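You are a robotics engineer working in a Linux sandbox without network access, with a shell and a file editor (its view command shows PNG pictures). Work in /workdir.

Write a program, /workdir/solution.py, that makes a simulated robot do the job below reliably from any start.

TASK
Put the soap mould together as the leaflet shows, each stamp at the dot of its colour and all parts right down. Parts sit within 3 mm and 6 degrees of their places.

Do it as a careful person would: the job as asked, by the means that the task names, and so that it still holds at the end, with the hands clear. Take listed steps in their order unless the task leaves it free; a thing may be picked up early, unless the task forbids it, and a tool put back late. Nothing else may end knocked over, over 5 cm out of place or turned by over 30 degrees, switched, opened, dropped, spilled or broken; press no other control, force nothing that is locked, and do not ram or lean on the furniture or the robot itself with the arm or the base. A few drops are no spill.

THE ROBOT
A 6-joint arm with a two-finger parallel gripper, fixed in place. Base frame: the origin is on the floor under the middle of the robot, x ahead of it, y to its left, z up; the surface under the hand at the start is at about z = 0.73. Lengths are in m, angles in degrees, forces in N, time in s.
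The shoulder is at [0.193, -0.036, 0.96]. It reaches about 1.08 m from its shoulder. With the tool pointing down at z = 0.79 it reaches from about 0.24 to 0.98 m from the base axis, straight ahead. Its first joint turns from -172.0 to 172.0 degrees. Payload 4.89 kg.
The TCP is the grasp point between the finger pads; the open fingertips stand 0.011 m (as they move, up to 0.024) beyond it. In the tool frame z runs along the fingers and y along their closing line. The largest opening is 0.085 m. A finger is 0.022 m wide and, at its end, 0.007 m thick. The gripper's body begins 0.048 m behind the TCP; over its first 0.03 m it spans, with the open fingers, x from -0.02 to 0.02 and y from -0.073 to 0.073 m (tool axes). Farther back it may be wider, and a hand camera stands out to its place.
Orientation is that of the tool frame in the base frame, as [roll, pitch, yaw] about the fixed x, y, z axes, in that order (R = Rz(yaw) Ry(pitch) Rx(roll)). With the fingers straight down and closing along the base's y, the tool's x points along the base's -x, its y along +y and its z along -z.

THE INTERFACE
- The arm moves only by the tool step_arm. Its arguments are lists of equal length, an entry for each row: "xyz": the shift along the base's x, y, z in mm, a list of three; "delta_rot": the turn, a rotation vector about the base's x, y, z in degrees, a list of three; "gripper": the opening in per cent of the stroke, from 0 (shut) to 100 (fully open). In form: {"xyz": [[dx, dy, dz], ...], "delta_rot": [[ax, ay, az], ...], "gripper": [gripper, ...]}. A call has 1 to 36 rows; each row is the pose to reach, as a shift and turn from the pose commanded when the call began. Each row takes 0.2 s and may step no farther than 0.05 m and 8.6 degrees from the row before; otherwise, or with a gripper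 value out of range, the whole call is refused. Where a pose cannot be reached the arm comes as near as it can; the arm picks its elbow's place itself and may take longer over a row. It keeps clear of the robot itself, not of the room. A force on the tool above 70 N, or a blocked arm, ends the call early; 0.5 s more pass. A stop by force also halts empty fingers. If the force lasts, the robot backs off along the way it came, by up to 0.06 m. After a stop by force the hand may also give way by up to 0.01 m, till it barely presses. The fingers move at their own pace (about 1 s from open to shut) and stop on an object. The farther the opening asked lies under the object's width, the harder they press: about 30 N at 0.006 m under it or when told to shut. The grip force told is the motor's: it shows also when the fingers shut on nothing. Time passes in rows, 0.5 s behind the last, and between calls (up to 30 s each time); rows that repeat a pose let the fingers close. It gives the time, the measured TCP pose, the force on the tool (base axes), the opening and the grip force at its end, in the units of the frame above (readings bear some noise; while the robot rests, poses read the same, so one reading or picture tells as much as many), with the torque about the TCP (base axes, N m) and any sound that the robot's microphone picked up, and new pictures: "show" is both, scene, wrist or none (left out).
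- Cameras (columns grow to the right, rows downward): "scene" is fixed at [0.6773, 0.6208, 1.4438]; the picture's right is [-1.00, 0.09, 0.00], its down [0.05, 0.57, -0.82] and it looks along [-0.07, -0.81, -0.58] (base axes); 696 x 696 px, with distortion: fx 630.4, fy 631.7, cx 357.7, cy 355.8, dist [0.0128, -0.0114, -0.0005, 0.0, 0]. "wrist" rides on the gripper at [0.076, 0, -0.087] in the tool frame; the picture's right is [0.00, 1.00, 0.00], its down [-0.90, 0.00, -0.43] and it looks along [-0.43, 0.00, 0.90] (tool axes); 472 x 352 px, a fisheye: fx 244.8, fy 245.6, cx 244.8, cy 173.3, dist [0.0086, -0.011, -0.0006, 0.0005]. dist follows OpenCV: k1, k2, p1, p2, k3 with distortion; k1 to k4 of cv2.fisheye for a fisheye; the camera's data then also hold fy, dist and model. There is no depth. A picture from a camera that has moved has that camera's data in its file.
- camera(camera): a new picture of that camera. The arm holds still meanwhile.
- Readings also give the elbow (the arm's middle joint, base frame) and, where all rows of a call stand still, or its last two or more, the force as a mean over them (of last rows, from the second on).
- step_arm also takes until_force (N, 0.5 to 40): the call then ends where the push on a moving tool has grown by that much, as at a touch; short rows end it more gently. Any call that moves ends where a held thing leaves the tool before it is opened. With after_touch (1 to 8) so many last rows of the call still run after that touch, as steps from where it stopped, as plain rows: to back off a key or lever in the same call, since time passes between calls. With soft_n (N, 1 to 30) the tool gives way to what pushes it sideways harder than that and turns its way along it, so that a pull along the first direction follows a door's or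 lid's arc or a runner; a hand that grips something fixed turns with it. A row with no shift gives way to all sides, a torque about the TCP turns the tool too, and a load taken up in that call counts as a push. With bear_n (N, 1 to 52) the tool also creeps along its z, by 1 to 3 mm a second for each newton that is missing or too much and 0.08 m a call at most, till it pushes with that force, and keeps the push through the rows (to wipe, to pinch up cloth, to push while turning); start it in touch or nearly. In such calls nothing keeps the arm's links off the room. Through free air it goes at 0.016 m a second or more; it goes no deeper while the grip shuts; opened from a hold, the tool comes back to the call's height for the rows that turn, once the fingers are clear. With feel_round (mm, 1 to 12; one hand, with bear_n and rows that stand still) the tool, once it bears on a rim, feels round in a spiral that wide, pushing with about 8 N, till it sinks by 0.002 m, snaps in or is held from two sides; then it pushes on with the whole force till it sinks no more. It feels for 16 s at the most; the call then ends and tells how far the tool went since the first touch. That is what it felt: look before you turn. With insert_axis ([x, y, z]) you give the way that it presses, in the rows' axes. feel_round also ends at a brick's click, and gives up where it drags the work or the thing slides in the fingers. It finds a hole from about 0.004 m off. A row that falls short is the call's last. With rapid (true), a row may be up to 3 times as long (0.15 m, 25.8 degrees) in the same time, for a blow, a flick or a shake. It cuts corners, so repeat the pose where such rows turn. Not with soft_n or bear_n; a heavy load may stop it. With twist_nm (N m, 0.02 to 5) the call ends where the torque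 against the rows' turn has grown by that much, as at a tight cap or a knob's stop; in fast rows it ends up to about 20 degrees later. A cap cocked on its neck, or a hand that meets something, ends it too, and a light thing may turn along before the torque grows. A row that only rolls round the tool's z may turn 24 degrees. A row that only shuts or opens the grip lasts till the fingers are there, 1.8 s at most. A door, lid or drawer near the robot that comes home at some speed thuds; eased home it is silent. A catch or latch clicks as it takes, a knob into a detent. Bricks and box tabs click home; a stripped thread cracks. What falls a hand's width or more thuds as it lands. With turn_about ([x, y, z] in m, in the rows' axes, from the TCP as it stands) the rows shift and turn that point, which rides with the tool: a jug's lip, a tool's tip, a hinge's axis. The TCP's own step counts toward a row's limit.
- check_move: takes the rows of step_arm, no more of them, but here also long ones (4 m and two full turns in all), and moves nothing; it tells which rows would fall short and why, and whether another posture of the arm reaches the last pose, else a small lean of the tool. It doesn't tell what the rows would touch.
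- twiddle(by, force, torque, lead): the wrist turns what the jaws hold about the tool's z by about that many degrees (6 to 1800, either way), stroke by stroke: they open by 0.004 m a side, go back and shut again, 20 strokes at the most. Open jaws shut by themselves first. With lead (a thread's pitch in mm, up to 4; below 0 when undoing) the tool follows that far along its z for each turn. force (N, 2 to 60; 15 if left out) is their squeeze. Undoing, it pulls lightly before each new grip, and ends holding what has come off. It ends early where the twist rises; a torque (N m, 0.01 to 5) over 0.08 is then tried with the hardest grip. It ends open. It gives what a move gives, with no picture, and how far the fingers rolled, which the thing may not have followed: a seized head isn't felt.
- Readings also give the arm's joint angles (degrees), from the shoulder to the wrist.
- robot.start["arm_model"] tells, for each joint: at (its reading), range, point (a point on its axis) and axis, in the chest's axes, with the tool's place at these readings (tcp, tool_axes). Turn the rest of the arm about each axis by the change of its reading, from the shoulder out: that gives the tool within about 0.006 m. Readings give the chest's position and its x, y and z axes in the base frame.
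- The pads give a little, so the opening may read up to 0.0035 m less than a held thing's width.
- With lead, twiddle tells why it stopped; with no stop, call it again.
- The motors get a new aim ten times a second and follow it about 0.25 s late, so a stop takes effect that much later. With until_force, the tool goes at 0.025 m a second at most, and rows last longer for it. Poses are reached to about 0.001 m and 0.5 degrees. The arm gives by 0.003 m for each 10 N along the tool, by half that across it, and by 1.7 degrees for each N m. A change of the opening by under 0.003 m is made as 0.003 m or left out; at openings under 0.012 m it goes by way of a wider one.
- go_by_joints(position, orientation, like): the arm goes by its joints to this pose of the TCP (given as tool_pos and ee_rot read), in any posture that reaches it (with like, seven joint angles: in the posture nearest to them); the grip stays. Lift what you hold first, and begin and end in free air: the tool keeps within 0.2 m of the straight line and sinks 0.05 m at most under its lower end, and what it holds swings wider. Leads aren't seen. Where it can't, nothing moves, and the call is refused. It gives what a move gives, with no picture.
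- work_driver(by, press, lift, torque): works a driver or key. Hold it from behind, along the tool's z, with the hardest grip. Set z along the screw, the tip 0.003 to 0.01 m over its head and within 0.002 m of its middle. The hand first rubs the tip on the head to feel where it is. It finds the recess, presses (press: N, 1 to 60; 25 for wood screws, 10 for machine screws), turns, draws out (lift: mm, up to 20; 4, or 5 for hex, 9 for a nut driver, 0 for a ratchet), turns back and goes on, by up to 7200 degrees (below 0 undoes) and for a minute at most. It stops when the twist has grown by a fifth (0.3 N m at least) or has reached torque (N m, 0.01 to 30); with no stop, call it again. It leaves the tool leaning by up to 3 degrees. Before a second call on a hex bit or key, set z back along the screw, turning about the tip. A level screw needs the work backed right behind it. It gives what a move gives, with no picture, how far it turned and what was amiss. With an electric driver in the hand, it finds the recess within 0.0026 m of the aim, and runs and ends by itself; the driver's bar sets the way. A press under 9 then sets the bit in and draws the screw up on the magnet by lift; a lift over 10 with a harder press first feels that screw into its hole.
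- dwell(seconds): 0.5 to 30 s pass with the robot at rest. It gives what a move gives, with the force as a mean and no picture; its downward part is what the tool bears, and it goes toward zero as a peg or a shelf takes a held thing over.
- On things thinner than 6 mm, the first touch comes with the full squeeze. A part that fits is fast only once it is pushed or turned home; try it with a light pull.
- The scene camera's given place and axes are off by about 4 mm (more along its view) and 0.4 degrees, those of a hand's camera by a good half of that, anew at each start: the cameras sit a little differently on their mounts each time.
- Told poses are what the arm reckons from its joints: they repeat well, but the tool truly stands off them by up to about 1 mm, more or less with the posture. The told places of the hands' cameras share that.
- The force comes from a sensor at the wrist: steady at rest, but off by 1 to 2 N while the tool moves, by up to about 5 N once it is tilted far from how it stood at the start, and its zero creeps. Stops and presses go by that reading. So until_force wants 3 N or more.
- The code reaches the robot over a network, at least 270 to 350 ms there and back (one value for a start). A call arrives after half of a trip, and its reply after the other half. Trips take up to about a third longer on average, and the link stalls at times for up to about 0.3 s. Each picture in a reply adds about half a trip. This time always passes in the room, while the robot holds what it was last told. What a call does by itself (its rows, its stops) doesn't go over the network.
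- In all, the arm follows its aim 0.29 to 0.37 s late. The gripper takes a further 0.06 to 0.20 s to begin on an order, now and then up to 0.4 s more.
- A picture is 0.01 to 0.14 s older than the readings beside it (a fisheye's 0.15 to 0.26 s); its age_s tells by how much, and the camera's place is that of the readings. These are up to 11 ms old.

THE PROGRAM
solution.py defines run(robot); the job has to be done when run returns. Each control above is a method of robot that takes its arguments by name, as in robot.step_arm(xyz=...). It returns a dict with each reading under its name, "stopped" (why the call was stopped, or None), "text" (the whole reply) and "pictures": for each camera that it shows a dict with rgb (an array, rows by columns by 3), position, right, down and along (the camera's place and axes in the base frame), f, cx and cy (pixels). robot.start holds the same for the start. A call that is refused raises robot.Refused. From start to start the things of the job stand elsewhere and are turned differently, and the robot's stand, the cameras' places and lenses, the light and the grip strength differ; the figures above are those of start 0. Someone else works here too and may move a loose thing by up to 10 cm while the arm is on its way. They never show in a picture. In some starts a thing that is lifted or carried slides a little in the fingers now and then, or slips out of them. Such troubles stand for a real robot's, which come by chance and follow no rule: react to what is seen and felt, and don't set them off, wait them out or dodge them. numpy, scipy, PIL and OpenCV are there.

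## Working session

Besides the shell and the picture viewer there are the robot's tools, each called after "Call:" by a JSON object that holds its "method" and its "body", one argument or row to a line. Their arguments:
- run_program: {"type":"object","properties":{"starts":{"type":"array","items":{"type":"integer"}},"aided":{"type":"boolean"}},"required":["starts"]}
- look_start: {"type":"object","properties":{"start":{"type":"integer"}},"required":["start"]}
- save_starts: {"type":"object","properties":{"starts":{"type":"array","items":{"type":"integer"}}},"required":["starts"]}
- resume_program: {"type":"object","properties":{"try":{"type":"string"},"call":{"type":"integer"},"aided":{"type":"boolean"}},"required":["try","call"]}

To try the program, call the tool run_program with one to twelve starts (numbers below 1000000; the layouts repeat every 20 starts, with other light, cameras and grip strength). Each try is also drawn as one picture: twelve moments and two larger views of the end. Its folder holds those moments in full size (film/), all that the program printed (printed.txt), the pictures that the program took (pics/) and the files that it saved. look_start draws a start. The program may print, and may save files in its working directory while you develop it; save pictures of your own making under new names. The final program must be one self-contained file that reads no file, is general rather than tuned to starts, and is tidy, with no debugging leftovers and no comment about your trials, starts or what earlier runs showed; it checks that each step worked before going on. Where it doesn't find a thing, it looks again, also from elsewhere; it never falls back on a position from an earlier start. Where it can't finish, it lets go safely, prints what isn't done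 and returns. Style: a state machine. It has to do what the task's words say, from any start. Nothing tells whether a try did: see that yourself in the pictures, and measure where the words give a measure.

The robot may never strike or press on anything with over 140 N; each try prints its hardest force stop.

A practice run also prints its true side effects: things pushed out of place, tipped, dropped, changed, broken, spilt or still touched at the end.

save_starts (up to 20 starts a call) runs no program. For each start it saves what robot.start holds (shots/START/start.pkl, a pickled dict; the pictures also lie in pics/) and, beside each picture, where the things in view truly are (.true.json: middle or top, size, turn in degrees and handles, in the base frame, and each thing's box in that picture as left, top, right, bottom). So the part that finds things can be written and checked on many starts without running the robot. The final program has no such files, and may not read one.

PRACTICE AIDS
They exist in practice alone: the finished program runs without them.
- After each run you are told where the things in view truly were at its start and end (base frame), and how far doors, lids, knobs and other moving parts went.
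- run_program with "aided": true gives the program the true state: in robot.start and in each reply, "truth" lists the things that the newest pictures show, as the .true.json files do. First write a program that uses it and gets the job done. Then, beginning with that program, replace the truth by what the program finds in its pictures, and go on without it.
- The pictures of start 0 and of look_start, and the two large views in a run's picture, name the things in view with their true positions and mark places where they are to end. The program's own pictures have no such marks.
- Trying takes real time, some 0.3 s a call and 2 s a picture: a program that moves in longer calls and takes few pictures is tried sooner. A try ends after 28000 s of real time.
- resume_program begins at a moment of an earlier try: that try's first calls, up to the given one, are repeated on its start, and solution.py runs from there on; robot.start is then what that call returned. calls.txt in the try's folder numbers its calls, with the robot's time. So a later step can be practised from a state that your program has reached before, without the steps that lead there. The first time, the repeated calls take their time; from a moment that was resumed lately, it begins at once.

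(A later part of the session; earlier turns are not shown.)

```bash
cd /workdir && cat src/c_sight.py; cat dev/logs.py dev/off.py dev/build.py
```

```text
# ---------------------------------------------------------------- seeing

@dataclass(eq=False)
class Thing:
    shape: Shape
    colour: str
    pose: np.ndarray

    @property
    def centre(self):
        return apply(self.pose, self.shape.centre)

    @property
    def heart(self):
        """The middle of its coloured surface."""
        return apply(self.pose, self.shape.skin.mean(0))

    @property
    def name(self):
        return name_of(self.shape, self.colour)

    def at(self, place):
        return Thing(self.shape, self.colour, place)

    def is_a(self, shape, colour):
        return self.shape is shape and self.colour == colour


# Tints against the grey table top, as log(red / green) and log(green / blue): each colour runs
# from its pale look under glare to its deep look in shade, with a spread to either side.
TINTS = {
    "table": ((-0.015, 0.0), (0.0, -0.005), 0.018),
    "white": ((0.025, 0.055), (0.03, 0.12), 0.02),
    "board": ((-0.04, 0.115), (-0.11, 0.27), 0.022),
    "bed": ((0.2, 0.14), (0.42, 0.41), 0.024),
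    "wood": ((0.18, 0.23), (0.35, 0.58), 0.024),
    "yellow": ((0.06, 0.45), (0.42, 2.2), 0.1),
    "green": ((-0.3, 0.25), (-0.8, 0.65), 0.06),
    "purple": ((0.13, -0.22), (0.38, -0.62), 0.05),
    "pink": ((0.13, -0.08), (0.52, -0.09), 0.03),
    "red": ((0.55, 0.04), (1.3, 0.22), 0.07),
}


def tint(rgb, grey):
    return -np.diff(np.log((rgb + 4.0) / (grey + 4.0)))


class Camera:
    """What is learnt about the hand camera: its place on its mount and its colour cast."""

    def __init__(self):
        self.mount = np.eye(4)
        self.balance(np.full(3, 128.0), doubt=0.05)

    def balance(self, grey, doubt=0.0):
        """Tabulates the chance of each colour for every pixel value, given the table's grey."""
        rgb = grid(box(*[(0, 256)] * 3), 4).astype(np.float32)
        tints, noise = tint(rgb, grey), np.hypot(1.3 / (rgb.min(1) + 4), doubt)
        odds = {}
        for colour, (pale, deep, spread) in TINTS.items():
            run = np.subtract(deep, pale)
            nearest = pale + np.clip((tints - pale) @ run / (run @ run), 0, 1)[:, None] * run
            width = np.hypot(spread, noise)
            odds[colour] = np.exp(-0.5 * np.sum((tints - nearest) ** 2, 1) / width ** 2) * 0.03 / width
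        glaring = rgb[:, 1] > min(1.55 * grey[1], 235)
        odds["white"] += odds["table"] * glaring
        odds["table"] *= ~glaring
        total = sum(odds.values()) + np.where(rgb.max(1) < 0.25 * grey[1], 1, 0.003)
        self.grey = grey
        self.tables = {colour: np.float16(odd / total).reshape(64, 64, 64) for colour, odd in odds.items()}

    def chance(self, colour, rgb):
        return self.tables[colour][tuple(np.moveaxis(rgb.astype(np.uint8) >> 2, -1, 0))].astype(np.float32)


def blend(picture, pixels, method=cv2.INTER_LINEAR):
    """The picture's values at a two-dimensional array of pixels."""
    return cv2.remap(picture, pixels.astype(np.float32), None, method, borderMode=cv2.BORDER_REPLICATE)


@dataclass
class Match:
    """Edge samples of a thing as one picture bears them out."""
    rows: np.ndarray        # which of the shape's edge samples they are
    points: np.ndarray
    pull: np.ndarray        # how their pixels move across the edge with them
    offsets: np.ndarray     # how many pixels off the picture has them
    weights: np.ndarray     # how clearly it shows them
    lengths: np.ndarray     # how much of an edge each one stands for

    @property
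    def borne_out(self):
        return np.minimum(3 * self.weights, 1) * np.exp(-(self.offsets / 0.9) ** 2)


class View:
    """One picture of the hand camera."""

    def __init__(self, picture, tool, opening, camera):
        axes = Rotation.from_matrix(np.array([picture[k] for k in ("right", "down", "along")]).T)
        self.told = pose(np.array(picture["position"]) * 1000, axes.as_matrix())
        self.camera, self.rgb = camera, picture["rgb"]
        self.focus = np.array([picture["f"], picture["fy"]])
        self.middle = np.array([picture["cx"], picture["cy"]])
        self.bend = np.r_[picture["dist"][3::-1], 1]
        usable = np.zeros(self.rgb.shape[:2], np.uint8)
        cv2.circle(usable, (self.rgb.shape[1] // 2, self.rgb.shape[0] // 2), int(1.06 * picture["f"]), 1, -1)
        for part in finger_boxes(opening):
            pixels = self.pixels(apply(inverse(self.pose) @ tool, corners(part)))
            cv2.fillConvexPoly(usable, cv2.convexHull(pixels.round().astype(np.int32)), 0)
        self.usable = cv2.erode(usable, np.ones((7, 7)), borderValue=0) > 0

    @property
    def pose(self):
        return self.told @ self.camera.mount

    def pixels(self, local):
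        radius = np.hypot(local[..., 0], local[..., 1]) + 1e-9
        angle = np.arctan2(radius, local[..., 2])
        scale = angle * np.polyval(self.bend, angle ** 2) / radius
        return local[..., :2] * scale[..., None] * self.focus + self.middle

    def locate(self, points):
        """The pixel rows and columns of points, and whether the picture covers them."""
        return self.locate_local(apply(inverse(self.pose), points))

    def locate_local(self, local):
        pixels = self.pixels(local).round().astype(int)
        rows, columns = (np.clip(pixels[..., 1 - a], 0, self.usable.shape[a] - 1) for a in (0, 1))
        return rows, columns, self.usable[rows, columns] & (local[..., 2] > 0)

    def colours(self, points):
        """The pixel values at those of the points that the picture covers."""
        rows, columns, seen = self.locate(points)
        return self.rgb[rows[seen], columns[seen]]

    def shows(self, points, things):
        """Which points are in the picture and not behind one of the things."""
        seen = self.locate(points)[2]
        for thing in things:
            back = inverse(thing.pose)
            local, eye = apply(back, points), apply(back, self.pose[:3, 3])
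            near = np.flatnonzero(seen & screened(local, eye, thing.shape.bounds[None]))
            seen[near] = ~screened(local[near], eye, thing.shape.boxes)
        return seen

    def paint(self, mask, thing):
        """Fills the thing's silhouette in a mask."""
        to_camera = inverse(self.pose) @ thing.pose
        for solid in thing.shape.solids:
            cuts = np.linspace(*solid[:, 0], int((solid[1, 0] - solid[0, 0]) / 40) + 2)
            for span in zip(cuts, cuts[1:]):
                local = apply(to_camera, corners(np.c_[span, solid[:, 1:]]))
                if local[:, 2].min() > 0:
                    cv2.fillConvexPoly(mask, cv2.convexHull(np.int32(self.pixels(local).round())), 1)

    def leave_out(self, thing):
        mask = np.zeros(self.usable.shape, np.uint8)
        self.paint(mask, thing)
        self.usable &= cv2.dilate(mask, np.ones((9, 9))) == 0

    def colour_share(self, thing, others):
        """How much of the thing's visible surface has its colour, and how many samples tell so."""
        points = apply(thing.pose, thing.shape.skin)
        seen = self.shows(points, [thing, *others])
        facing = abs(np.sum(unit(self.pose[:3, 3] - points) @ thing.pose[:3, :3] * thing.shape.normals, 1))[seen]
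        matching = self.camera.chance(thing.colour, self.colours(points[seen])) > 0.2
        return facing @ matching / max(facing.sum(), 1), facing.sum()

    def match(self, thing, reach, others):
        """Looks for the thing's edges within reach pixels of where they should be.

        Far searches go by the colour's border, near ones by contrast.
        """
        to_camera = inverse(self.pose) @ thing.pose
        edges = thing.shape.edges(inverse(to_camera)[:3, 3])
        keep = self.shows(apply(thing.pose, edges[0] + 0.3 * edges[2]), others) & (edges[3] | (reach < 4))
        points, along, outward, outline, numbers = (column[keep] for column in edges)
        if not len(points):
            return Match(np.flatnonzero(keep), *np.zeros((2, 0, 3)), *np.zeros((3, 0)))
        local = apply(to_camera, points)
        pixels = self.pixels(local)
        slopes = np.stack([self.pixels(local + axis / 100) - pixels for axis in to_camera[:3, :3].T], -1) * 100
        tangent = np.einsum("nij,nj->ni", slopes, along)
        lengths = np.minimum(np.linalg.norm(tangent, axis=1) * thing.shape.spacing / 3, 2)
        tangent = unit(tangent)
        normal = tangent[:, ::-1] * (1, -1)
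        normal *= np.where(np.einsum("ni,nij,nj->n", normal, slopes, outward) < 0, -1, 1)[:, None]

        steps = np.arange(-reach - 2.5, reach + 2.6, 0.5)
        across = pixels[:, None] + steps[:, None] * normal[:, None]
        profile = np.mean([blend(self.rgb, across + k * tangent[:, None], cv2.INTER_CUBIC)
                           for k in (-1, 0, 1)], 0)
        mine = self.camera.chance(thing.colour, profile)
        free = blend(self.usable.view(np.uint8), across, cv2.INTER_NEAREST)
        if reach >= 4:
            strength = np.maximum(-ndimage.gaussian_filter1d(mine, 2.5, 1, order=1, mode="nearest"), 0) * 7
            fitting = free
        else:
            contrast = np.linalg.norm(ndimage.gaussian_filter1d(profile, 1.2, 1, order=1, mode="nearest"), axis=2)
            strength = (contrast - 1.5) / 6
            inner, outer = np.roll(mine, 3, 1), np.roll(mine, -3, 1)
            fitting = free * (0.25 + np.where(outline[:, None], inner * (1 - 0.7 * outer), 1))
        before, here, after = strength[:, 4:-6], strength[:, 5:-5], strength[:, 6:-4]
        peaks = (here >= before) & (here > after) & (here > 0)
        merit = peaks * np.sqrt(abs(here)) * (fitting * np.exp(-0.5 * (steps / reach) ** 2))[:, 5:-5]
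        best = np.arange(len(merit)), merit.argmax(1)
        curve = np.minimum(before[best] - 2 * here[best] + after[best], -1e-6)
        offsets = steps[5:-5][best[1]] + np.clip((before[best] - after[best]) / curve / 4, -0.5, 0.5)
        weights = np.clip(here[best], 0, 1) * (merit[best] > 0)

        apart = ~crowded(pixels, normal, outline, numbers)
        pull = np.einsum("ni,nij->nj", normal, slopes) @ thing.pose[:3, :3].T
        return Match(*(column[apart] for column in (
            np.flatnonzero(keep), apply(thing.pose, points), pull, offsets, weights, lengths)))


def crowded(pixels, normals, outline, numbers):
    """Which edge samples lie too near another edge to be told from it; of two outlines the outer counts."""
    pairs = cKDTree(pixels).query_pairs(3.8, output_type="ndarray")
    one, other = np.vstack([pairs, pairs[:, ::-1]]).T
    covered = (outline[other] & (np.sum(normals[one] * normals[other], 1) > 0.7)
               & (np.sum(normals[one] * (pixels[other] - pixels[one]), 1) > 0.05))
    lost = (numbers[one] != numbers[other]) & (covered | ~outline[one])
    return np.isin(np.arange(len(pixels)), one[lost])


FREE = (20, 20, 20, 15, 15, 15)
LEVEL = (20, 20, 0.001, 0.001, 0.001, 15)
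SOFT_PADS = (0.2, 0.5, 0.2, 0.7, 0.2, 0.7)
BETWEEN_PADS = (0.2, 0.1, 2, 0.1, 2, 0.1)
SLIDES, SWINGS = (0, 2, 4, 6, 9, 12), (0, -5, 5, -11, 11)   # mm, degrees: how a held part may have moved
FAR_TO_NEAR = (12, 8, 6, 4, 3, 2, 1.5)
NEAR = (5, 3, 2, 1.5)


def leverage(frame, match):
    """How the pixels of edge points move with a shift and turn about the frame's axes."""
    pull = match.pull @ frame[:3, :3]
    return np.c_[pull, np.cross(apply(inverse(frame), match.points), pull)]


def align(group, views, others=(), reaches=FAR_TO_NEAR, slack=FREE, frame=None, calibrate=False):
    """Moves a group of things as one till their edges meet those in the views.

    The slack tells how far (mm, degrees) they may be off along and about the frame's axes.
    With calibrate, the camera's place on its mount is corrected as well.
    """
    frame = pose(group[0].centre, group[0].pose[:3, :3]) if frame is None else frame
    stiffness = np.r_[slack[:3], np.radians(slack[3:]), [3] * 3, [0.01] * 3][:12 if calibrate else 6] ** -2.0
    gone = np.zeros(len(stiffness))
    for reach in reaches:
        rows = []
        for view, thing in itertools.product(views, group):
            match = view.match(thing, reach, [t for t in (*group, *others) if t is not thing])
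            mount = [-leverage(view.pose, match)] if calibrate else []
            rows.append(np.column_stack([leverage(frame, match), *mount, match.offsets,
                                         match.weights * match.lengths]))
        rows = np.vstack(rows)
        slopes, offsets, step = rows[:, :-2], rows[:, -2], np.zeros(len(gone))
        for tolerance in (1.0, 0.5, 0.3, 0.25, 0.25):
            weights = rows[:, -1] / (1 + ((offsets - slopes @ step) / (tolerance * reach)) ** 2)
            weights *= min(1, 3 / reach) ** 2
            step = np.linalg.solve((slopes.T * weights) @ slopes + np.diag(stiffness),
                                   (slopes.T * weights) @ offsets - stiffness * gone)
        gone += step
        motion = frame @ from_twist(step[:6]) @ inverse(frame)
        frame = motion @ frame
        for thing in group:
            thing.pose = motion @ thing.pose
        if calibrate:
            views[0].camera.mount = views[0].camera.mount @ from_twist(step[6:])


def edge_share(thing, views, others):
    """The share of the thing's edges that the views bear out, and how many samples tell so."""
    matches = [view.match(thing, 1.5, others) for view in views]
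    length = sum(match.lengths.sum() for match in matches)
    return sum(match.borne_out @ match.lengths for match in matches) / max(length, 1), length


def colour_share(thing, views, others):
    """The share of the thing's surface that has its colour in the views, and how many samples tell so."""
    shares, counts = np.reshape([view.colour_share(thing, others) for view in views], (-1, 2)).T
    return shares @ counts / max(counts.sum(), 10), counts.sum()


def best_fit(thing, places, views, others, slack, frame=None):
    """Fits the thing closely from each of the places; gives the best share of edges borne out, and that pose."""
    fits = [thing.at(place) for place in places]
    for fit in fits:
        align([fit], views, others, (2, 2, 1.5), slack, frame)
    return max(((edge_share(fit, views, others)[0], fit.pose) for fit in fits), key=lambda fit: fit[0])


def traced(thing, view, others):
    """The thing's shape with only those edges that the view shows clearly, each just where it is seen.

    Fitted to a later view from the same place, it tells how the thing has moved, free of the shape's errors.
    """
    back = inverse(thing.pose)
    match = view.match(thing, 2, others)
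    seen = match.points + match.pull * (match.offsets / np.sum(match.pull ** 2, 1))[:, None]
    clear = match.weights > 0.3
    edges = [column[match.rows[clear]] for column in thing.shape.edges(apply(back, view.pose[:3, 3]))]
    shape = copy.copy(thing.shape)
    shape.edges = lambda eye: (apply(back, seen[clear]), *edges[1:])
    return shape




def motion_evidence(before, after, view, others):
    """How clearly the view shows that traced edges have moved so; positive where it is beyond doubt.

    Only edges count that the motion would shift in the picture, and a greater motion needs more of them.
    """
    old, new = (view.match(thing, 1.5, others) for thing in (before, after))
    _, were, are = np.intersect1d(old.rows, new.rows, return_indices=True)
    shifted, found = np.ones(len(old.rows)), np.zeros(len(old.rows))
    shifted[were] = abs(np.sum(new.pull[are] * (new.points[are] - old.points[were]), 1)) > 1.3
    found[were] = new.borne_out[are]
    size = np.linalg.norm(after.centre - before.centre) + gap_between(before.pose, after.pose)[1]
    return (old.lengths * shifted) @ (found - 1.6 * old.borne_out - 0.1) - 2.5 - 0.25 * size


def motion_in_hand(seen, pads, slants, view, others):
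    """How traced edges have slid down or swung between the pads, as a motion in the base frame."""
    seen = seen.at(seen.pose)
    align([seen], [view], others, (2, 2, 1.5), SOFT_PADS, pads)
    hanging = pads @ turn("y", np.degrees(np.arctan2(-pads[2, 0], -pads[2, 2])))
    fits = [seen.at(hanging @ shift(z=slide) @ turn("y", swing) @ inverse(hanging)
                    @ pads @ turn("x", slant) @ inverse(pads) @ seen.pose)
            for slide, swing, slant in itertools.product(SLIDES, SWINGS, slants)]
    for fit in fits:
        align([fit], [view], others, (2, 2, 1.5), BETWEEN_PADS, hanging)
    evidence = [motion_evidence(seen, fit, view, others) for fit in fits]
    if DEBUG and max(evidence) > -1.5: print('   HELD' if max(evidence) > 0 else '   held', round(max(evidence), 1), (to_twist(inverse(pads) @ fits[np.argmax(evidence)].pose @ inverse(seen.pose) @ pads) * [1, 1, 1, 57, 57, 57]).round(1))
    return fits[np.argmax(evidence)].pose @ inverse(seen.pose) if max(evidence) > 0 else np.eye(4)
exec(open('/workdir/dev/lib.py').read())
BYNAME={k.name:s for s,k in KINDS.items()}
def read(run):
    d=f'/workdir/{run}' if run.startswith('fake') else f'/workdir/runs/{run}'; L=[]
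    for fn in sorted(glob.glob(d+'/log*.pkl'),key=lambda s:(len(s),s)):
        f=open(fn,'rb')
        while True:
            try: L.append(pickle.load(f))
            except Exception: break
    return L   # L[0]=start, L[n]=call n
def things_of(snap): return [Thing(BYNAME[n],c,P.copy()) for n,c,P,_ in snap['things']]
def camera_of(snap):
    c=Camera(); c.mount=snap['mount']; c.balance(snap['grey']); return c
def view_of(L,n,cam=None):
    name,k,o,snap=L[n]; p=dict(o['pictures']['wrist']); p['rgb']=cv2.imdecode(p['rgb'],1)
    return View(p,snap['tool'],snap['opening'],cam or camera_of(snap))
def pics(L,a=1,b=None): return [n for n in range(a,b or len(L)) if L[n][0]=='camera']
def draw(things,v,sc=2,im=None,col=(0,255,255)):
    if im is None: im=cv2.resize(v.rgb,None,fx=sc,fy=sc,interpolation=cv2.INTER_CUBIC)
    for t in things:
        e=t.shape.edges(apply(inverse(t.pose),v.pose[:3,3])); P=apply(t.pose,e[0])
        if not len(P): continue
        P=P[v.shows(apply(t.pose,e[0]+.3*e[2]),[o for o in things if o is not t])]
        for p in v.pixels(apply(inverse(v.pose),P)):
            q=np.round((p+.5)*sc-.5).astype(int); im[q[1],q[0]]=col
    return im
def scene(L,n):
    snap=L[n][3]; T=things_of(snap)
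    if snap.get('held') is not None:
        for t,r in zip(T,snap['things']):
            if r[3]: t.pose=snap['tool']@snap['held']
    return T
def show(L,ns,cols=2,sc=1.5,over=True,nxt=1,crop=None):
    ims=[]
    for n in ns:
        v=view_of(L,n); m=min(n+nxt,len(L)-2); T=things_of(L[m][3]); snap=L[m][3]
        if snap.get('held') is not None:
            for t,r in zip(T,snap['things']):
                if r[3]: t.pose=L[n][3]['tool']@snap['held']
        im=draw(T if over else [],v,sc)
        if crop: im=im[int(crop[1]*sc):int(crop[3]*sc),int(crop[0]*sc):int(crop[2]*sc)]
        ims.append(np.ascontiguousarray(im))
    mont(ims,cols,labels=ns)
def resid(thing,v,others,sc=3,reach=1.5,im=None):
    """green: borne out; red: not"""
    if im is None: im=cv2.resize(v.rgb,None,fx=sc,fy=sc,interpolation=cv2.INTER_CUBIC)
    m=v.match(thing,reach,others); P,off,w,ln=m.points,m.offsets,m.weights,m.lengths
    for p,o,ww,l in zip(v.pixels(apply(inverse(v.pose),P)),off,w,ln):
        q=np.round((p+.5)*sc-.5).astype(int); good=min(3*ww,1)*np.exp(-(o/.9)**2)
        cv2.circle(im,tuple(map(int,q)),1,(0,255,0) if good>.5 else (255,0,0) if ww>.15 else (0,0,255),-1)
    return im
def around(im,v,thing,sc,pad=12):
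    p=v.pixels(apply(inverse(v.pose)@thing.pose,thing.shape.skin)); a=np.maximum(p.min(0)-pad,0)*sc; b=(p.max(0)+pad)*sc
    return np.ascontiguousarray(im[int(a[1]):int(b[1]),int(a[0]):int(b[0])])
def tool_of(o): return pose(np.array(o['tool_pos'])*1000,Rotation.from_euler('xyz',o['ee_rot'],degrees=True).as_matrix())
def aims(L):
    """(n, aim before, rows, tool after) per step call; aim is rebuilt as the program does"""
    aim=tool_of(L[0]); out=[]
    for n in range(1,len(L)-1):
        name,k,o,s=L[n]
        if name!='step_arm': continue
        if s.get('aim') is not None: aim=s['aim']
        rows=[pose(aim[:3,3]+d,Rotation.from_rotvec(r,degrees=True).as_matrix()@aim[:3,:3]) for d,r in zip(k['xyz'],k['delta_rot'])]; T=tool_of(o)
        out.append((n,aim,rows,T)); d,a=gap_between(T,rows[-1]); aim=T if o['stopped'] or d>8 or a>4 else rows[-1]
    return out
TN={'stamp':'soap stamp','long wall':'long mould','short wall':'short mould','divider':'divider','yoke':'yoke','pin':'pin','mould bed':'bed'}
def truth_of(L,n,thing):
    c=[t for t in L[n][2].get('truth',[]) if TN[KINDS[thing.shape].name] in t['name']]
    if not c: return None
    return min(c,key=lambda t:np.linalg.norm(np.array(t['centre'])*1000-thing.centre))
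def part_at(L,n,nxt=1):
    snap=L[min(n+nxt,len(L)-2)][3]
    for t,r in zip(things_of(snap),snap['things']):
        if r[3]:
            if snap['held'] is not None and L[n][3]['held'] is not None: t.pose=L[n][3]['tool']@snap['held']
            return t
def story(L,a,b,text=False):
    for n in range(a,b):
        name,k,o,snap=L[n]
        if name=='camera':
            p=part_at(L,n); t=p and truth_of(L,n,p)
            if t: print(n,snap['state'][:4],'pic est',p.centre.round(1),'tilt',round(np.degrees(np.arccos(p.pose[2,2])),1),'yaw',round(heading(p.pose)),'| true-est',(np.array(t['centre'])*1000-p.centre).round(1),'tilt',t['tilt'],'yaw',t['yaw'])
        elif snap['state'] not in('survey',):
            opts={x:y for x,y in k.items() if x not in('xyz','delta_rot','gripper')}
            print(n,snap['state'][:4],len(k['xyz']),np.round(k['xyz'][-1],1),opts or '','->',(np.array(o['tool_pos'])*1000-snap['tool'][:3,3]).round(1),'F',o['ft_force'],'op',round(o['opening']*1000,1),(o['stopped'] or '')[:(300 if text else 25)], *([l for l in o['text'].splitlines() if not any(l.startswith(x) for x in ('clock','tool_pos','ee_rot','ft_force','moment','opening','gripper_f','joint','elbow','chest','stopped'))] if text else []))
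"""job_at(run,call): a Job restored offline from a log"""
exec(open('/workdir/dev/logs.py').read())
import os,time
_logs={}
def log(run):
    if run not in _logs: _logs.clear(); _logs[run]=read(run)
    return _logs[run]
def job_at(run,call):
    L=log(run); snap=L[call+1][3]
    class R: start=L[0]; Refused=RuntimeError
    job=Job(R()); st=[c for c in L[1:call+1] if c[0]=='step_arm'][-1]; job.arm._read(st[2]); job.arm.jaws=st[1]['gripper'][-1]*.85
    job.camera.mount=snap['mount']; job.camera.balance(snap['grey'])
    fn=f'/workdir/runs/{run}/table2.pkl'; fn=fn if os.path.exists(fn) else fn.replace('table2','table')
    job.table=Table.__new__(Table); job.table.__dict__=pickle.load(open(fn,'rb')); job.frame=job.table.frame
    T=things_of(snap); job.bed=T[0]; k=min(i for i,t in enumerate(T) if t.colour=='board')
    job.boards=[t for t in T if t.colour=='board']; job.loose=[t for t in T[k:] if t.colour!='board']
    last=[t for t in L[-2][3]['things'] if t[0]=='stamp']; B=L[-2][3]['things'][0][2]
    job.seats=leaflet([t[1] for t in sorted(last,key=lambda t:(inverse(B)@t[2])[0,3])])
    for t in T[1:k]: min((s for s in job.seats if t.is_a(s.shape,s.colour)),key=lambda s:s.misfit(t,job.bed)[0]).part=t
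    job.part=next((t for t,r in zip(T,snap['things']) if r[3]),None)
    if snap['held'] is not None: job.held=job.part.at(snap['held'])
    return job
def lean(P): return round(np.degrees(np.arccos(np.clip(-P[2,2],-1,1))))
def tell(job,p):
    job.part=p; t0=time.time(); m=job.planner().first_move(p)
    print(p.name,p.centre.round(),'up',p.pose[2,:3].round(1),'yaw',round(heading(p.pose)),*(['NONE takes',[len(g.costs) for g in job.planner().takes(p)]] if not m else [round(m.cost,1),'seat' if m.seat else 'TABLE',lean(p.pose@m.grasp),lean(m.target@m.grasp),'grasp at',m.grasp[:3,3].round(),'w',m.width,'slant',m.slant,'to',m.target[:3,3].round(),m.target[2,:3].round()]),'%.1fs'%(time.time()-t0))
    return m
import glob,sys,re
s=''.join(open(f).read() for f in sorted(glob.glob('/workdir/src/*.py')))
if 'final' in sys.argv:
    s=''.join(l for l in s.splitlines(True) if not re.match(r'\s*if DEBUG\b',l)).replace('\n\nDEBUG = False\n','')
    s=re.sub(r'\n{4,}','\n\n\n',re.sub(r'\n+(# -{60})',r'\n\n\n\1',s))
else:
    s+=open('/workdir/dev/hook.py').read()+'STOP = %r\n'%(sys.argv[1] if len(sys.argv)>1 else '')
compile(s,'solution.py','exec'); open('/workdir/solution.py','w').write(s); print(len(s.splitlines()),'lines')
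```

```bash
cd /workdir && cat src/f_find.py
```

```text
# ---------------------------------------------------------------- finding things

def disc(radius):
    return cv2.getStructuringElement(cv2.MORPH_ELLIPSE, (2 * radius + 1, 2 * radius + 1))


def colour_map(view, colours):
    smooth = cv2.GaussianBlur(view.rgb, (0, 0), 0.7)
    return sum(view.camera.chance(colour, smooth) for colour in colours)


def vote(views, maps, points):
    """The mean of the views' maps at the points; a single view counts half."""
    total, count = np.zeros(points.shape[:-1], np.float32), 0
    for view, values in zip(views, maps):
        rows, columns, seen = view.locate(points)
        total += values[rows, columns] * seen
        count = count + seen
    return total / np.maximum(count, min(2, len(views)))


class Plan:
    """A grid of level points round a frame's origin."""

    def __init__(self, frame, length, depth, cell):
        self.frame, self.cell = frame, cell
        self.low, self.size = np.array([-length / 2, -depth / 2]), (length // cell, depth // cell)
        self.local = grid(box(length, depth, 0), cell).reshape(*self.size, 3)
        self.points = apply(frame, self.local)

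    def read(self, values, points):
        cells = ((apply(inverse(self.frame), points)[..., :2] - self.low) // self.cell).astype(int)
        return values[tuple(np.clip(cells[..., a], 0, self.size[a] - 1) for a in (0, 1))]


class Table(Plan):
    """How far each place lies inside the table top, and how far from the tall things behind the bed."""

    def __init__(self, frame, views):
        super().__init__(frame, 1800, 1200, 6)
        share = vote(views, [colour_map(view, ("table", "board")) for view in views], self.points)
        under_bed = np.all(abs(self.local[..., :2]) < BED.size[:2] / 2 + 12, -1)
        plain, glimpsed = (ndimage.binary_opening(share > least, disc(2)) | under_bed for least in (0.6, 0.25))
        near = ndimage.binary_propagation(under_bed, mask=ndimage.binary_dilation(plain, disc(9)))
        bare = np.uint8(ndimage.binary_propagation(plain & near, mask=glimpsed))
        top = cv2.fillConvexPoly(np.zeros_like(bare), cv2.convexHull(cv2.findNonZero(bare)), 1) > 0
        low = ndimage.binary_fill_holes(cv2.morphologyEx(bare, cv2.MORPH_CLOSE, disc(14)))
        tall = np.logical_or.accumulate(~low & (self.local[..., 1] > 110), 1)
        self.inside = ndimage.distance_transform_edt(top & ~tall) * self.cell
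        self.room = ndimage.distance_transform_edt(~tall) * self.cell

    def mask(self, view):
        """The pixels of a view that have the table top behind them."""
        rows, columns, seen = view.locate(self.points[self.inside > 0])
        mask = np.zeros(view.usable.shape, np.uint8)
        mask[rows[seen], columns[seen]] = 1
        return cv2.morphologyEx(mask, cv2.MORPH_CLOSE, disc(12))


def flat_places(shape, colours, views, plan, count=1, ground=()):
    """The likeliest level places of a big flat thing, but for a half turn, each with its score."""
    maps = [colour_map(view, colours) - colour_map(view, ground) for view in views]
    seen = vote(views, maps, plan.points + UP * shape.solids[0, 1, 2])
    span = int(np.linalg.norm(shape.size) / 2 / plan.cell) + 6
    offsets = (np.indices((2 * span + 1,) * 2).transpose(1, 2, 0) - span) * plan.cell
    yaws, scores, places = range(0, 180, 3), [], []
    for yaw in yaws:
        beyond = np.max(abs(offsets @ turn("z", yaw)[:2, :2]) - shape.size[:2] / 2, -1)
        inner, outer = beyond < 0, (beyond > 0) & (beyond < 25)
        scores.append(cv2.filter2D(seen, -1, np.float32(inner / inner.sum() - outer / outer.sum())))
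    scores = np.array(scores)
    for _ in range(count):
        yaw, row, column = np.unravel_index(scores.argmax(), scores.shape)
        places.append((scores.max(), plan.frame @ shift(*plan.local[row, column]) @ turn("z", yaws[yaw])))
        scores[:, np.linalg.norm(plan.local - plan.local[row, column], axis=-1) < shape.size[:2].min()] = -1
    return places


def find_boards(views, table, known):
    """The two boards, told apart by their racks."""
    fits = []
    for _, place in flat_places(WALL_BOARD, ("board",), views, table, 2, ground=("table",)):
        tries = [Thing(shape, "board", place @ half) for shape in (STAMP_BOARD, WALL_BOARD) for half in HALF_TURNS]
        near = views_of(tries[0], views)
        for board in tries * bool(near):
            align([board], near, known, slack=LEVEL)
        fits.append([(credit(board, near, known), board) for board in tries])
    pairs = [pair for pair in itertools.product(*fits) if pair[0][1].shape is not pair[1][1].shape]
    return [board for worth, board in max(pairs, key=lambda pair: pair[0][0] + pair[1][0]) if worth > 0.05]


def read_dots(bed, views):
    """How well the bed's dots match the stamps' colours, and in which order they do so best."""
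    spots = apply(bed.pose, [grid(box(6, 6, 0), 2) + (x, DOT_Y, BED_TOP) for x in POCKETS])
    hues = unit(np.array([np.mean(TINTS[colour][:2], 0) for colour in STAMP_COLOURS]))
    likeness, count = np.zeros((4, 4)), np.full((4, 1), 1e-9)
    for view in views:
        rows, columns, seen = view.locate(spots)
        tints = tint(view.rgb[rows, columns].mean(1), view.camera.grey)
        weights = seen.all(1)[:, None] * np.linalg.norm(tints, axis=1, keepdims=True)
        likeness, count = likeness + weights * (unit(tints) @ hues.T), count + weights
    return max((np.mean((likeness / count)[range(4), order]), [STAMP_COLOURS[i] for i in order])
               for order in itertools.permutations(range(4)))


def views_of(thing, views, count=5):
    """The nearest views that show a good part of the thing."""
    points = apply(thing.pose, thing.shape.skin[::7])
    showing = [view for view in views if view.locate(points)[2].mean() > 0.35]
    return sorted(showing, key=lambda view: np.linalg.norm(view.pose[:3, 3] - thing.centre))[:count]


def plates(things):
    return [thing for thing in things if thing.colour == "board"]


def credit(thing, views, others):
    """How well the views bear out the thing, from 0 to 1: by its edges and its colour, and by not being sunk in."""
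    gaps = [box_gaps((inverse(board.pose) @ thing.pose)[None], thing.shape.solids, board.shape.solids[:1])[0]
            for board in plates(others)]
    sunk = -min([lowest(thing.pose[None], thing.shape.solids)[0] - TABLE_Z, *gaps])
    return (edge_share(thing, views, others)[0] * colour_share(thing, views, others)[0] ** 2
            * np.interp(sunk, (5, 12), (1, 0.3)))


def plainness(thing, views, others):
    """How plainly the views show a seated part, against the least to be expected of it."""
    return edge_share(thing, views, others)[0] * colour_share(thing, views, others)[0] / KINDS[thing.shape].faintest


def support_gap(thing, others):
    """How far the thing floats above all that could carry it; negative where it sinks in."""
    gaps = [box_gaps((inverse(other.pose) @ thing.pose)[None], thing.shape.solids, other.shape.boxes)[0]
            for other in others]
    return min([lowest(thing.pose[None], thing.shape.solids)[0] - TABLE_Z, *gaps])


def sunk_in(thing, others):
    """How far the thing sinks into what carries it, beyond what a good fit may be off."""
    return np.clip(-support_gap(thing, others) - 1.5, 0, 4)


def pin_pose(head, way):
    """The pose of a pin whose shaft points that way from its head."""
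    across = unit(np.cross(way, UP) + (1e-6, 0, 0))
    return pose(head, np.c_[across, np.cross(across, way), -way]) @ shift(*-PIN_HEAD)


def shaft_poses(pin, views, others, count=3):
    """The pin as it is, and turned about its head to where the views show something like its shaft."""
    head = apply(pin.pose, PIN_HEAD)
    rises = np.linspace(-1, 1, 6000)
    around = np.arange(len(rises)) * np.pi * (3 - np.sqrt(5))
    ways = np.c_[np.sqrt(1 - rises ** 2)[:, None] * np.c_[np.cos(around), np.sin(around)], rises]
    ways = ways[(rises < 0.5) & (head[2] + PIN_HEAD[2] * rises > TABLE_Z - 2)]
    points = head + ways[:, None] * np.arange(15, 58, 3.5)[:, None]
    total, number = 0, 0
    for view in views:
        side = unit(np.cross(ways[:, None], points - view.pose[:3, 3]))
        picture = cv2.GaussianBlur(np.float32(view.rgb), (0, 0), 0.6)
        left, *inside, right = (blend(picture, view.pixels(apply(inverse(view.pose), points + side * offset)))
                                for offset in (-4.6, -1.5, 0, 1.5, 4.6))
        ridge = np.minimum(*(np.linalg.norm(np.array(inside) - flank, axis=-1) for flank in (left, right))).mean(0)
        seen = view.shows(points.reshape(-1, 3), others).reshape(ridge.shape)
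        total, number = total + np.sum(seen * ridge / (ridge + 12), 1), number + seen.sum(1)
    scores = total / np.maximum(number, 0.6 * len(views) * points.shape[1])
    poses = [pin_pose(head, -pin.pose[:3, 2])]
    for _ in range(count):
        way = ways[scores.argmax()]
        scores[ways @ way > 0.97] = 0
        poses.append(pin_pose(head, way))
    return poses


def best_twin(thing, views, others):
    """Of the poses that look nearly alike the one that fits best; in doubt the more upright one."""
    poses = [thing.pose @ twin for twin in (STAND, *KINDS[thing.shape].twins)]
    twins = [thing.at(place) for place in (shaft_poses(thing, views, others) if thing.shape is PIN else poses)]
    for twin in twins:
        align([twin], views, others, NEAR)
    return max(twins, key=lambda twin: credit(twin, views, others) + 0.05 * twin.pose[2, 2]
               - 0.06 * sunk_in(twin, others))


def slots_checked(wall, views, others):
    """The long wall or its half-turned twin, whichever explains more edges than chance would."""
    fits = [wall.at(wall.pose @ half) for half in HALF_TURNS]
    for fit in fits:
        align([fit], views, others, NEAR)
    shares, counts = np.array([edge_share(fit, views, others) for fit in fits]).T
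    if DEBUG: print('   slots', shares, counts.round(), round(np.diff((shares - 0.3) * counts)[0] / max(counts.max(), 1), 2))
    return wall.at(wall.pose @ HALF_TURNS[np.argmax((shares - 0.3) * counts)])


def face_checked(stamp, views, others):
    """The stamp, turned over if the views show its plain foot where its pattern should be, or the reverse."""
    turned, sole = stamp.pose @ KINDS[STAMP].twins[0], grid(box(32, 42, (2, 2)), 1)
    inset = np.min((16, 21) - abs(sole[:, :2]), 1)
    doubt = 0
    for view in views:
        facing = unit(view.pose[:3, 3] - stamp.centre) @ stamp.pose[:3, 2]
        points = apply(turned if facing > 0 else stamp.pose, sole)
        zones = np.array([inset < 3, inset > 7]) & view.shows(points, others)
        if abs(facing) > 0.6 and zones.sum(1).min() > 250:
            contrast = ndimage.gaussian_gradient_magnitude(np.log(view.rgb.mean(2) + 10), 0.8)
            rim, middle = zones @ contrast[view.locate(points)[:2]] / zones.sum(1) + 0.002
            doubt += facing * np.log(rim / middle / 2.4)
    if DEBUG: print('   face', round(doubt, 1))
    return stamp.at(turned) if doubt > 0 else stamp


def righted(thing, upward, views, others):
    """The thing turned till that direction points up, and fitted so."""
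    frame = shift(*thing.heart)
    righting = pose(rotation=Rotation.align_vectors(UP, upward)[0].as_matrix())
    level = thing.at(frame @ righting @ inverse(frame) @ thing.pose)
    align([level], views, others, (3, 3, 2, 1.5), (2, 2, 2, 0.03, 0.03, 2), frame)
    return level


def levelled(thing, views, others):
    """The thing as it would rest on a level face, unless the views bear out a tilt better.

    They have to do so clearly where the level thing would lie right on the table or on a board.
    """
    rests = PIN_RESTS if thing.shape is PIN else np.vstack([np.eye(3), -np.eye(3)])
    upward = max(rests @ thing.pose[:3, :3].T, key=lambda way: way[2])
    if upward[2] < np.cos(np.radians(20)):
        return thing
    level = righted(thing, upward, views, others)
    hinges = [shift(*level.heart) @ turn("z", bearing) for bearing in range(0, 360, 60) if thing.shape is not PIN]
    fits = [level.at(hinge @ turn("x", 9) @ inverse(hinge) @ level.pose) for hinge in hinges]
    for fit in fits:
        align([fit], views, others, (3, 2, 1.5))
    tilted = max([thing, *fits], key=lambda fit: credit(fit, views, others) - 0.04 * sunk_in(fit, others))
    height = lowest(level.pose[None], level.shape.solids)[0] - TABLE_Z
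    off = max(abs(support_gap(level, others)), min(abs(height), abs(height - BOARD_TOP)))
    enough = np.interp(off, (1.5, 3), (0.75, 0.97)) * credit(tilted, views, others)
    return level if credit(level, views, others) > enough else tilted


def is_known(thing, others):
    return any(other.shape is thing.shape and np.linalg.norm(other.heart - thing.heart) < 9 for other in others)


def confirmed(thing, views, others, slack, least=0.28):
    """The thing with its pose refined if the views show it about where it is expected, else None."""
    thing, views = thing.at(thing.pose), views_of(thing, views)
    if not views or is_known(thing, others):
        return None
    align([thing], views, others, NEAR, slack)
    return thing if credit(thing, views, others) > least else None


class Search:
    """Finds things of known shape where several views agree on their colour."""
    FINE, HEIGHT = 2.5, 102

    def __init__(self, views, table, random):
        self.views, self.table, self.random, self.wanted = views, table, random, table.inside > 0
        heights = np.arange(table.cell / 2, self.HEIGHT, table.cell)
        self.voxels = np.float32(table.points[self.wanted][:, None] + heights[:, None] * UP)
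        self.ground = [colour_map(view, ("table", "board", "bed")) for view in views]
        self.on_table = [table.mask(view) for view in views]
        self.pixels = []
        for view in views:
            rows, columns, seen = view.locate(self.voxels)
            self.pixels.append(np.int32(np.where(seen, rows * view.rgb.shape[1] + columns, -1)))
        self.count = np.maximum(sum(np.uint8(pixels >= 0) for pixels in self.pixels), 2)

    def _maps(self, colour, known):
        """For each view: positive where the colour is not yet accounted for, negative on the ground."""
        maps = []
        for view, ground, on_table in zip(self.views, self.ground, self.on_table):
            taken = 1 - on_table if colour in ("wood", "white", "red") else np.zeros_like(on_table)
            for thing in known:
                if thing.colour == colour:
                    view.paint(taken, thing)
            maps.append(np.where(cv2.dilate(taken, disc(2)), 0, colour_map(view, (colour,)) - ground))
        return maps

    def _clusters(self, maps):
        """Groups of voxels that most views see in the colour, the weightiest first."""
        votes = sum(np.append(cv2.dilate(values, disc(1)), 0)[pixels]
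                    for values, pixels in zip(maps, self.pixels)) / self.count
        hull = np.zeros((*self.wanted.shape, votes.shape[1]), bool)
        hull[self.wanted] = votes > 0.45
        labels = ndimage.label(hull, np.ones((3, 3, 3)))[0][self.wanted]
        weights = np.bincount(labels.ravel(), np.maximum(votes, 0).ravel() ** 3)[1:]
        return [self.voxels[labels == label + 1] for label in np.argsort(-weights)[:6] if weights[label] > 3]

    def _climb(self, shape, rest, level, seeds, low, volume):
        """Random search for the pose that puts the shape's skin in the voted volume and its halo outside."""
        middle = shape.skin.mean(0)
        samples = np.float32(np.vstack([self.random.choice(shape.skin, 80), self.random.choice(shape.halo, 60)])
                             - middle)
        swing = (abs(rest[2, :3]) if level else 1) * 2 / np.sqrt(np.sum(shape.size ** 2) - shape.size ** 2)
        centres = self.random.choice(seeds, 2500) + self.random.normal(0, 2, (2500, 3))
        turns = Rotation.from_euler("z", self.random.uniform(0, 7, (2500, 1))).as_matrix() @ rest[:3, :3]
        for spread in (6, 5, 4, 3, 2.5, 2, 1.5, 1, 0.7, 0):
            below = (turns[:, 2] @ (corners(shape.solids) - middle).T).min(1)
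            centres[:, 2] = np.maximum(centres[:, 2], TABLE_Z - below)
            cells = (samples @ np.float32(transposed(turns)) + np.float32(centres - low)[:, None]) / self.FINE
            values = volume.take(np.ravel_multi_index(np.int32(cells).T, volume.shape, mode="clip"))
            scores = values[:80].mean(0) - 0.4 * np.maximum(values[80:], 0).mean(0)
            best = np.repeat(np.argsort(-scores)[:30], 10)
            nudge = self.random.normal(0, spread, (300, 6)) * (np.arange(300) % 10 > 0)[:, None]
            centres = centres[best] + nudge[:, :3] * 0.7
            turns = turns[best] @ Rotation.from_rotvec(nudge[:, 3:] * swing).as_matrix()
        return scores.max(), pose(centres[0], turns[0]) @ shift(*-middle)

    def find(self, shape, colour, known):
        """One more thing of this shape and colour besides the known ones, or None."""
        maps = self._maps(colour, known)
        best, best_credit = None, 0.22
        for seeds in self._clusters(maps):
            bounds = np.array([seeds.min(0) - 15, seeds.max(0) + 15], float)
            counts = np.ceil((bounds[1] - bounds[0]) / self.FINE).astype(int)
            bounds[1] = bounds[0] + counts * self.FINE
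            if np.linalg.norm(bounds[1] - bounds[0]) < np.ptp(shape.skin, axis=0).max():
                continue
            points = np.float32(grid(bounds, self.FINE)).reshape(*counts, 3)
            near = [i for i, view in enumerate(self.views) if view.locate(seeds)[2].any()]
            volume = vote([self.views[i] for i in near], [maps[i] for i in near], points)
            for board in plates(known):
                local, (low, high) = apply(inverse(board.pose), points), board.shape.solids[0]
                volume[np.all((local > low + (3, 3, -99)) & (local < high - 3), -1)] = -1
            guesses = [self._climb(shape, rest, level, seeds, bounds[0], volume)
                       for rest in KINDS[shape].rests for level in (True, False)]
            for score, place in guesses:
                thing = Thing(shape, colour, place)
                views = views_of(thing, self.views)
                if score < max(0.1, 0.75 * max(s for s, _ in guesses)) or len(views) < 2:
                    continue
                align([thing], views, known)
                thing = best_twin(thing, views, known)
                worth = credit(thing, views, known)
                fresh = vote(self.views, maps, apply(thing.pose, shape.skin)).mean()
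                if DEBUG: print('   ', KINDS[shape].name, colour, len(seeds), round(score, 2), 'credit', round(worth, 2), 'fresh', round(fresh, 2), thing.centre, thing.pose[2, :3], len(views))
                if (worth > best_credit and (fresh > 0.25 or worth > 0.5) and support_gap(thing, known) < 12
                        and self.table.read(self.table.room, thing.centre) > 20):
                    best, best_credit = thing, worth
            if best_credit > 0.45:
                break
        return best


DEBUG = False
```

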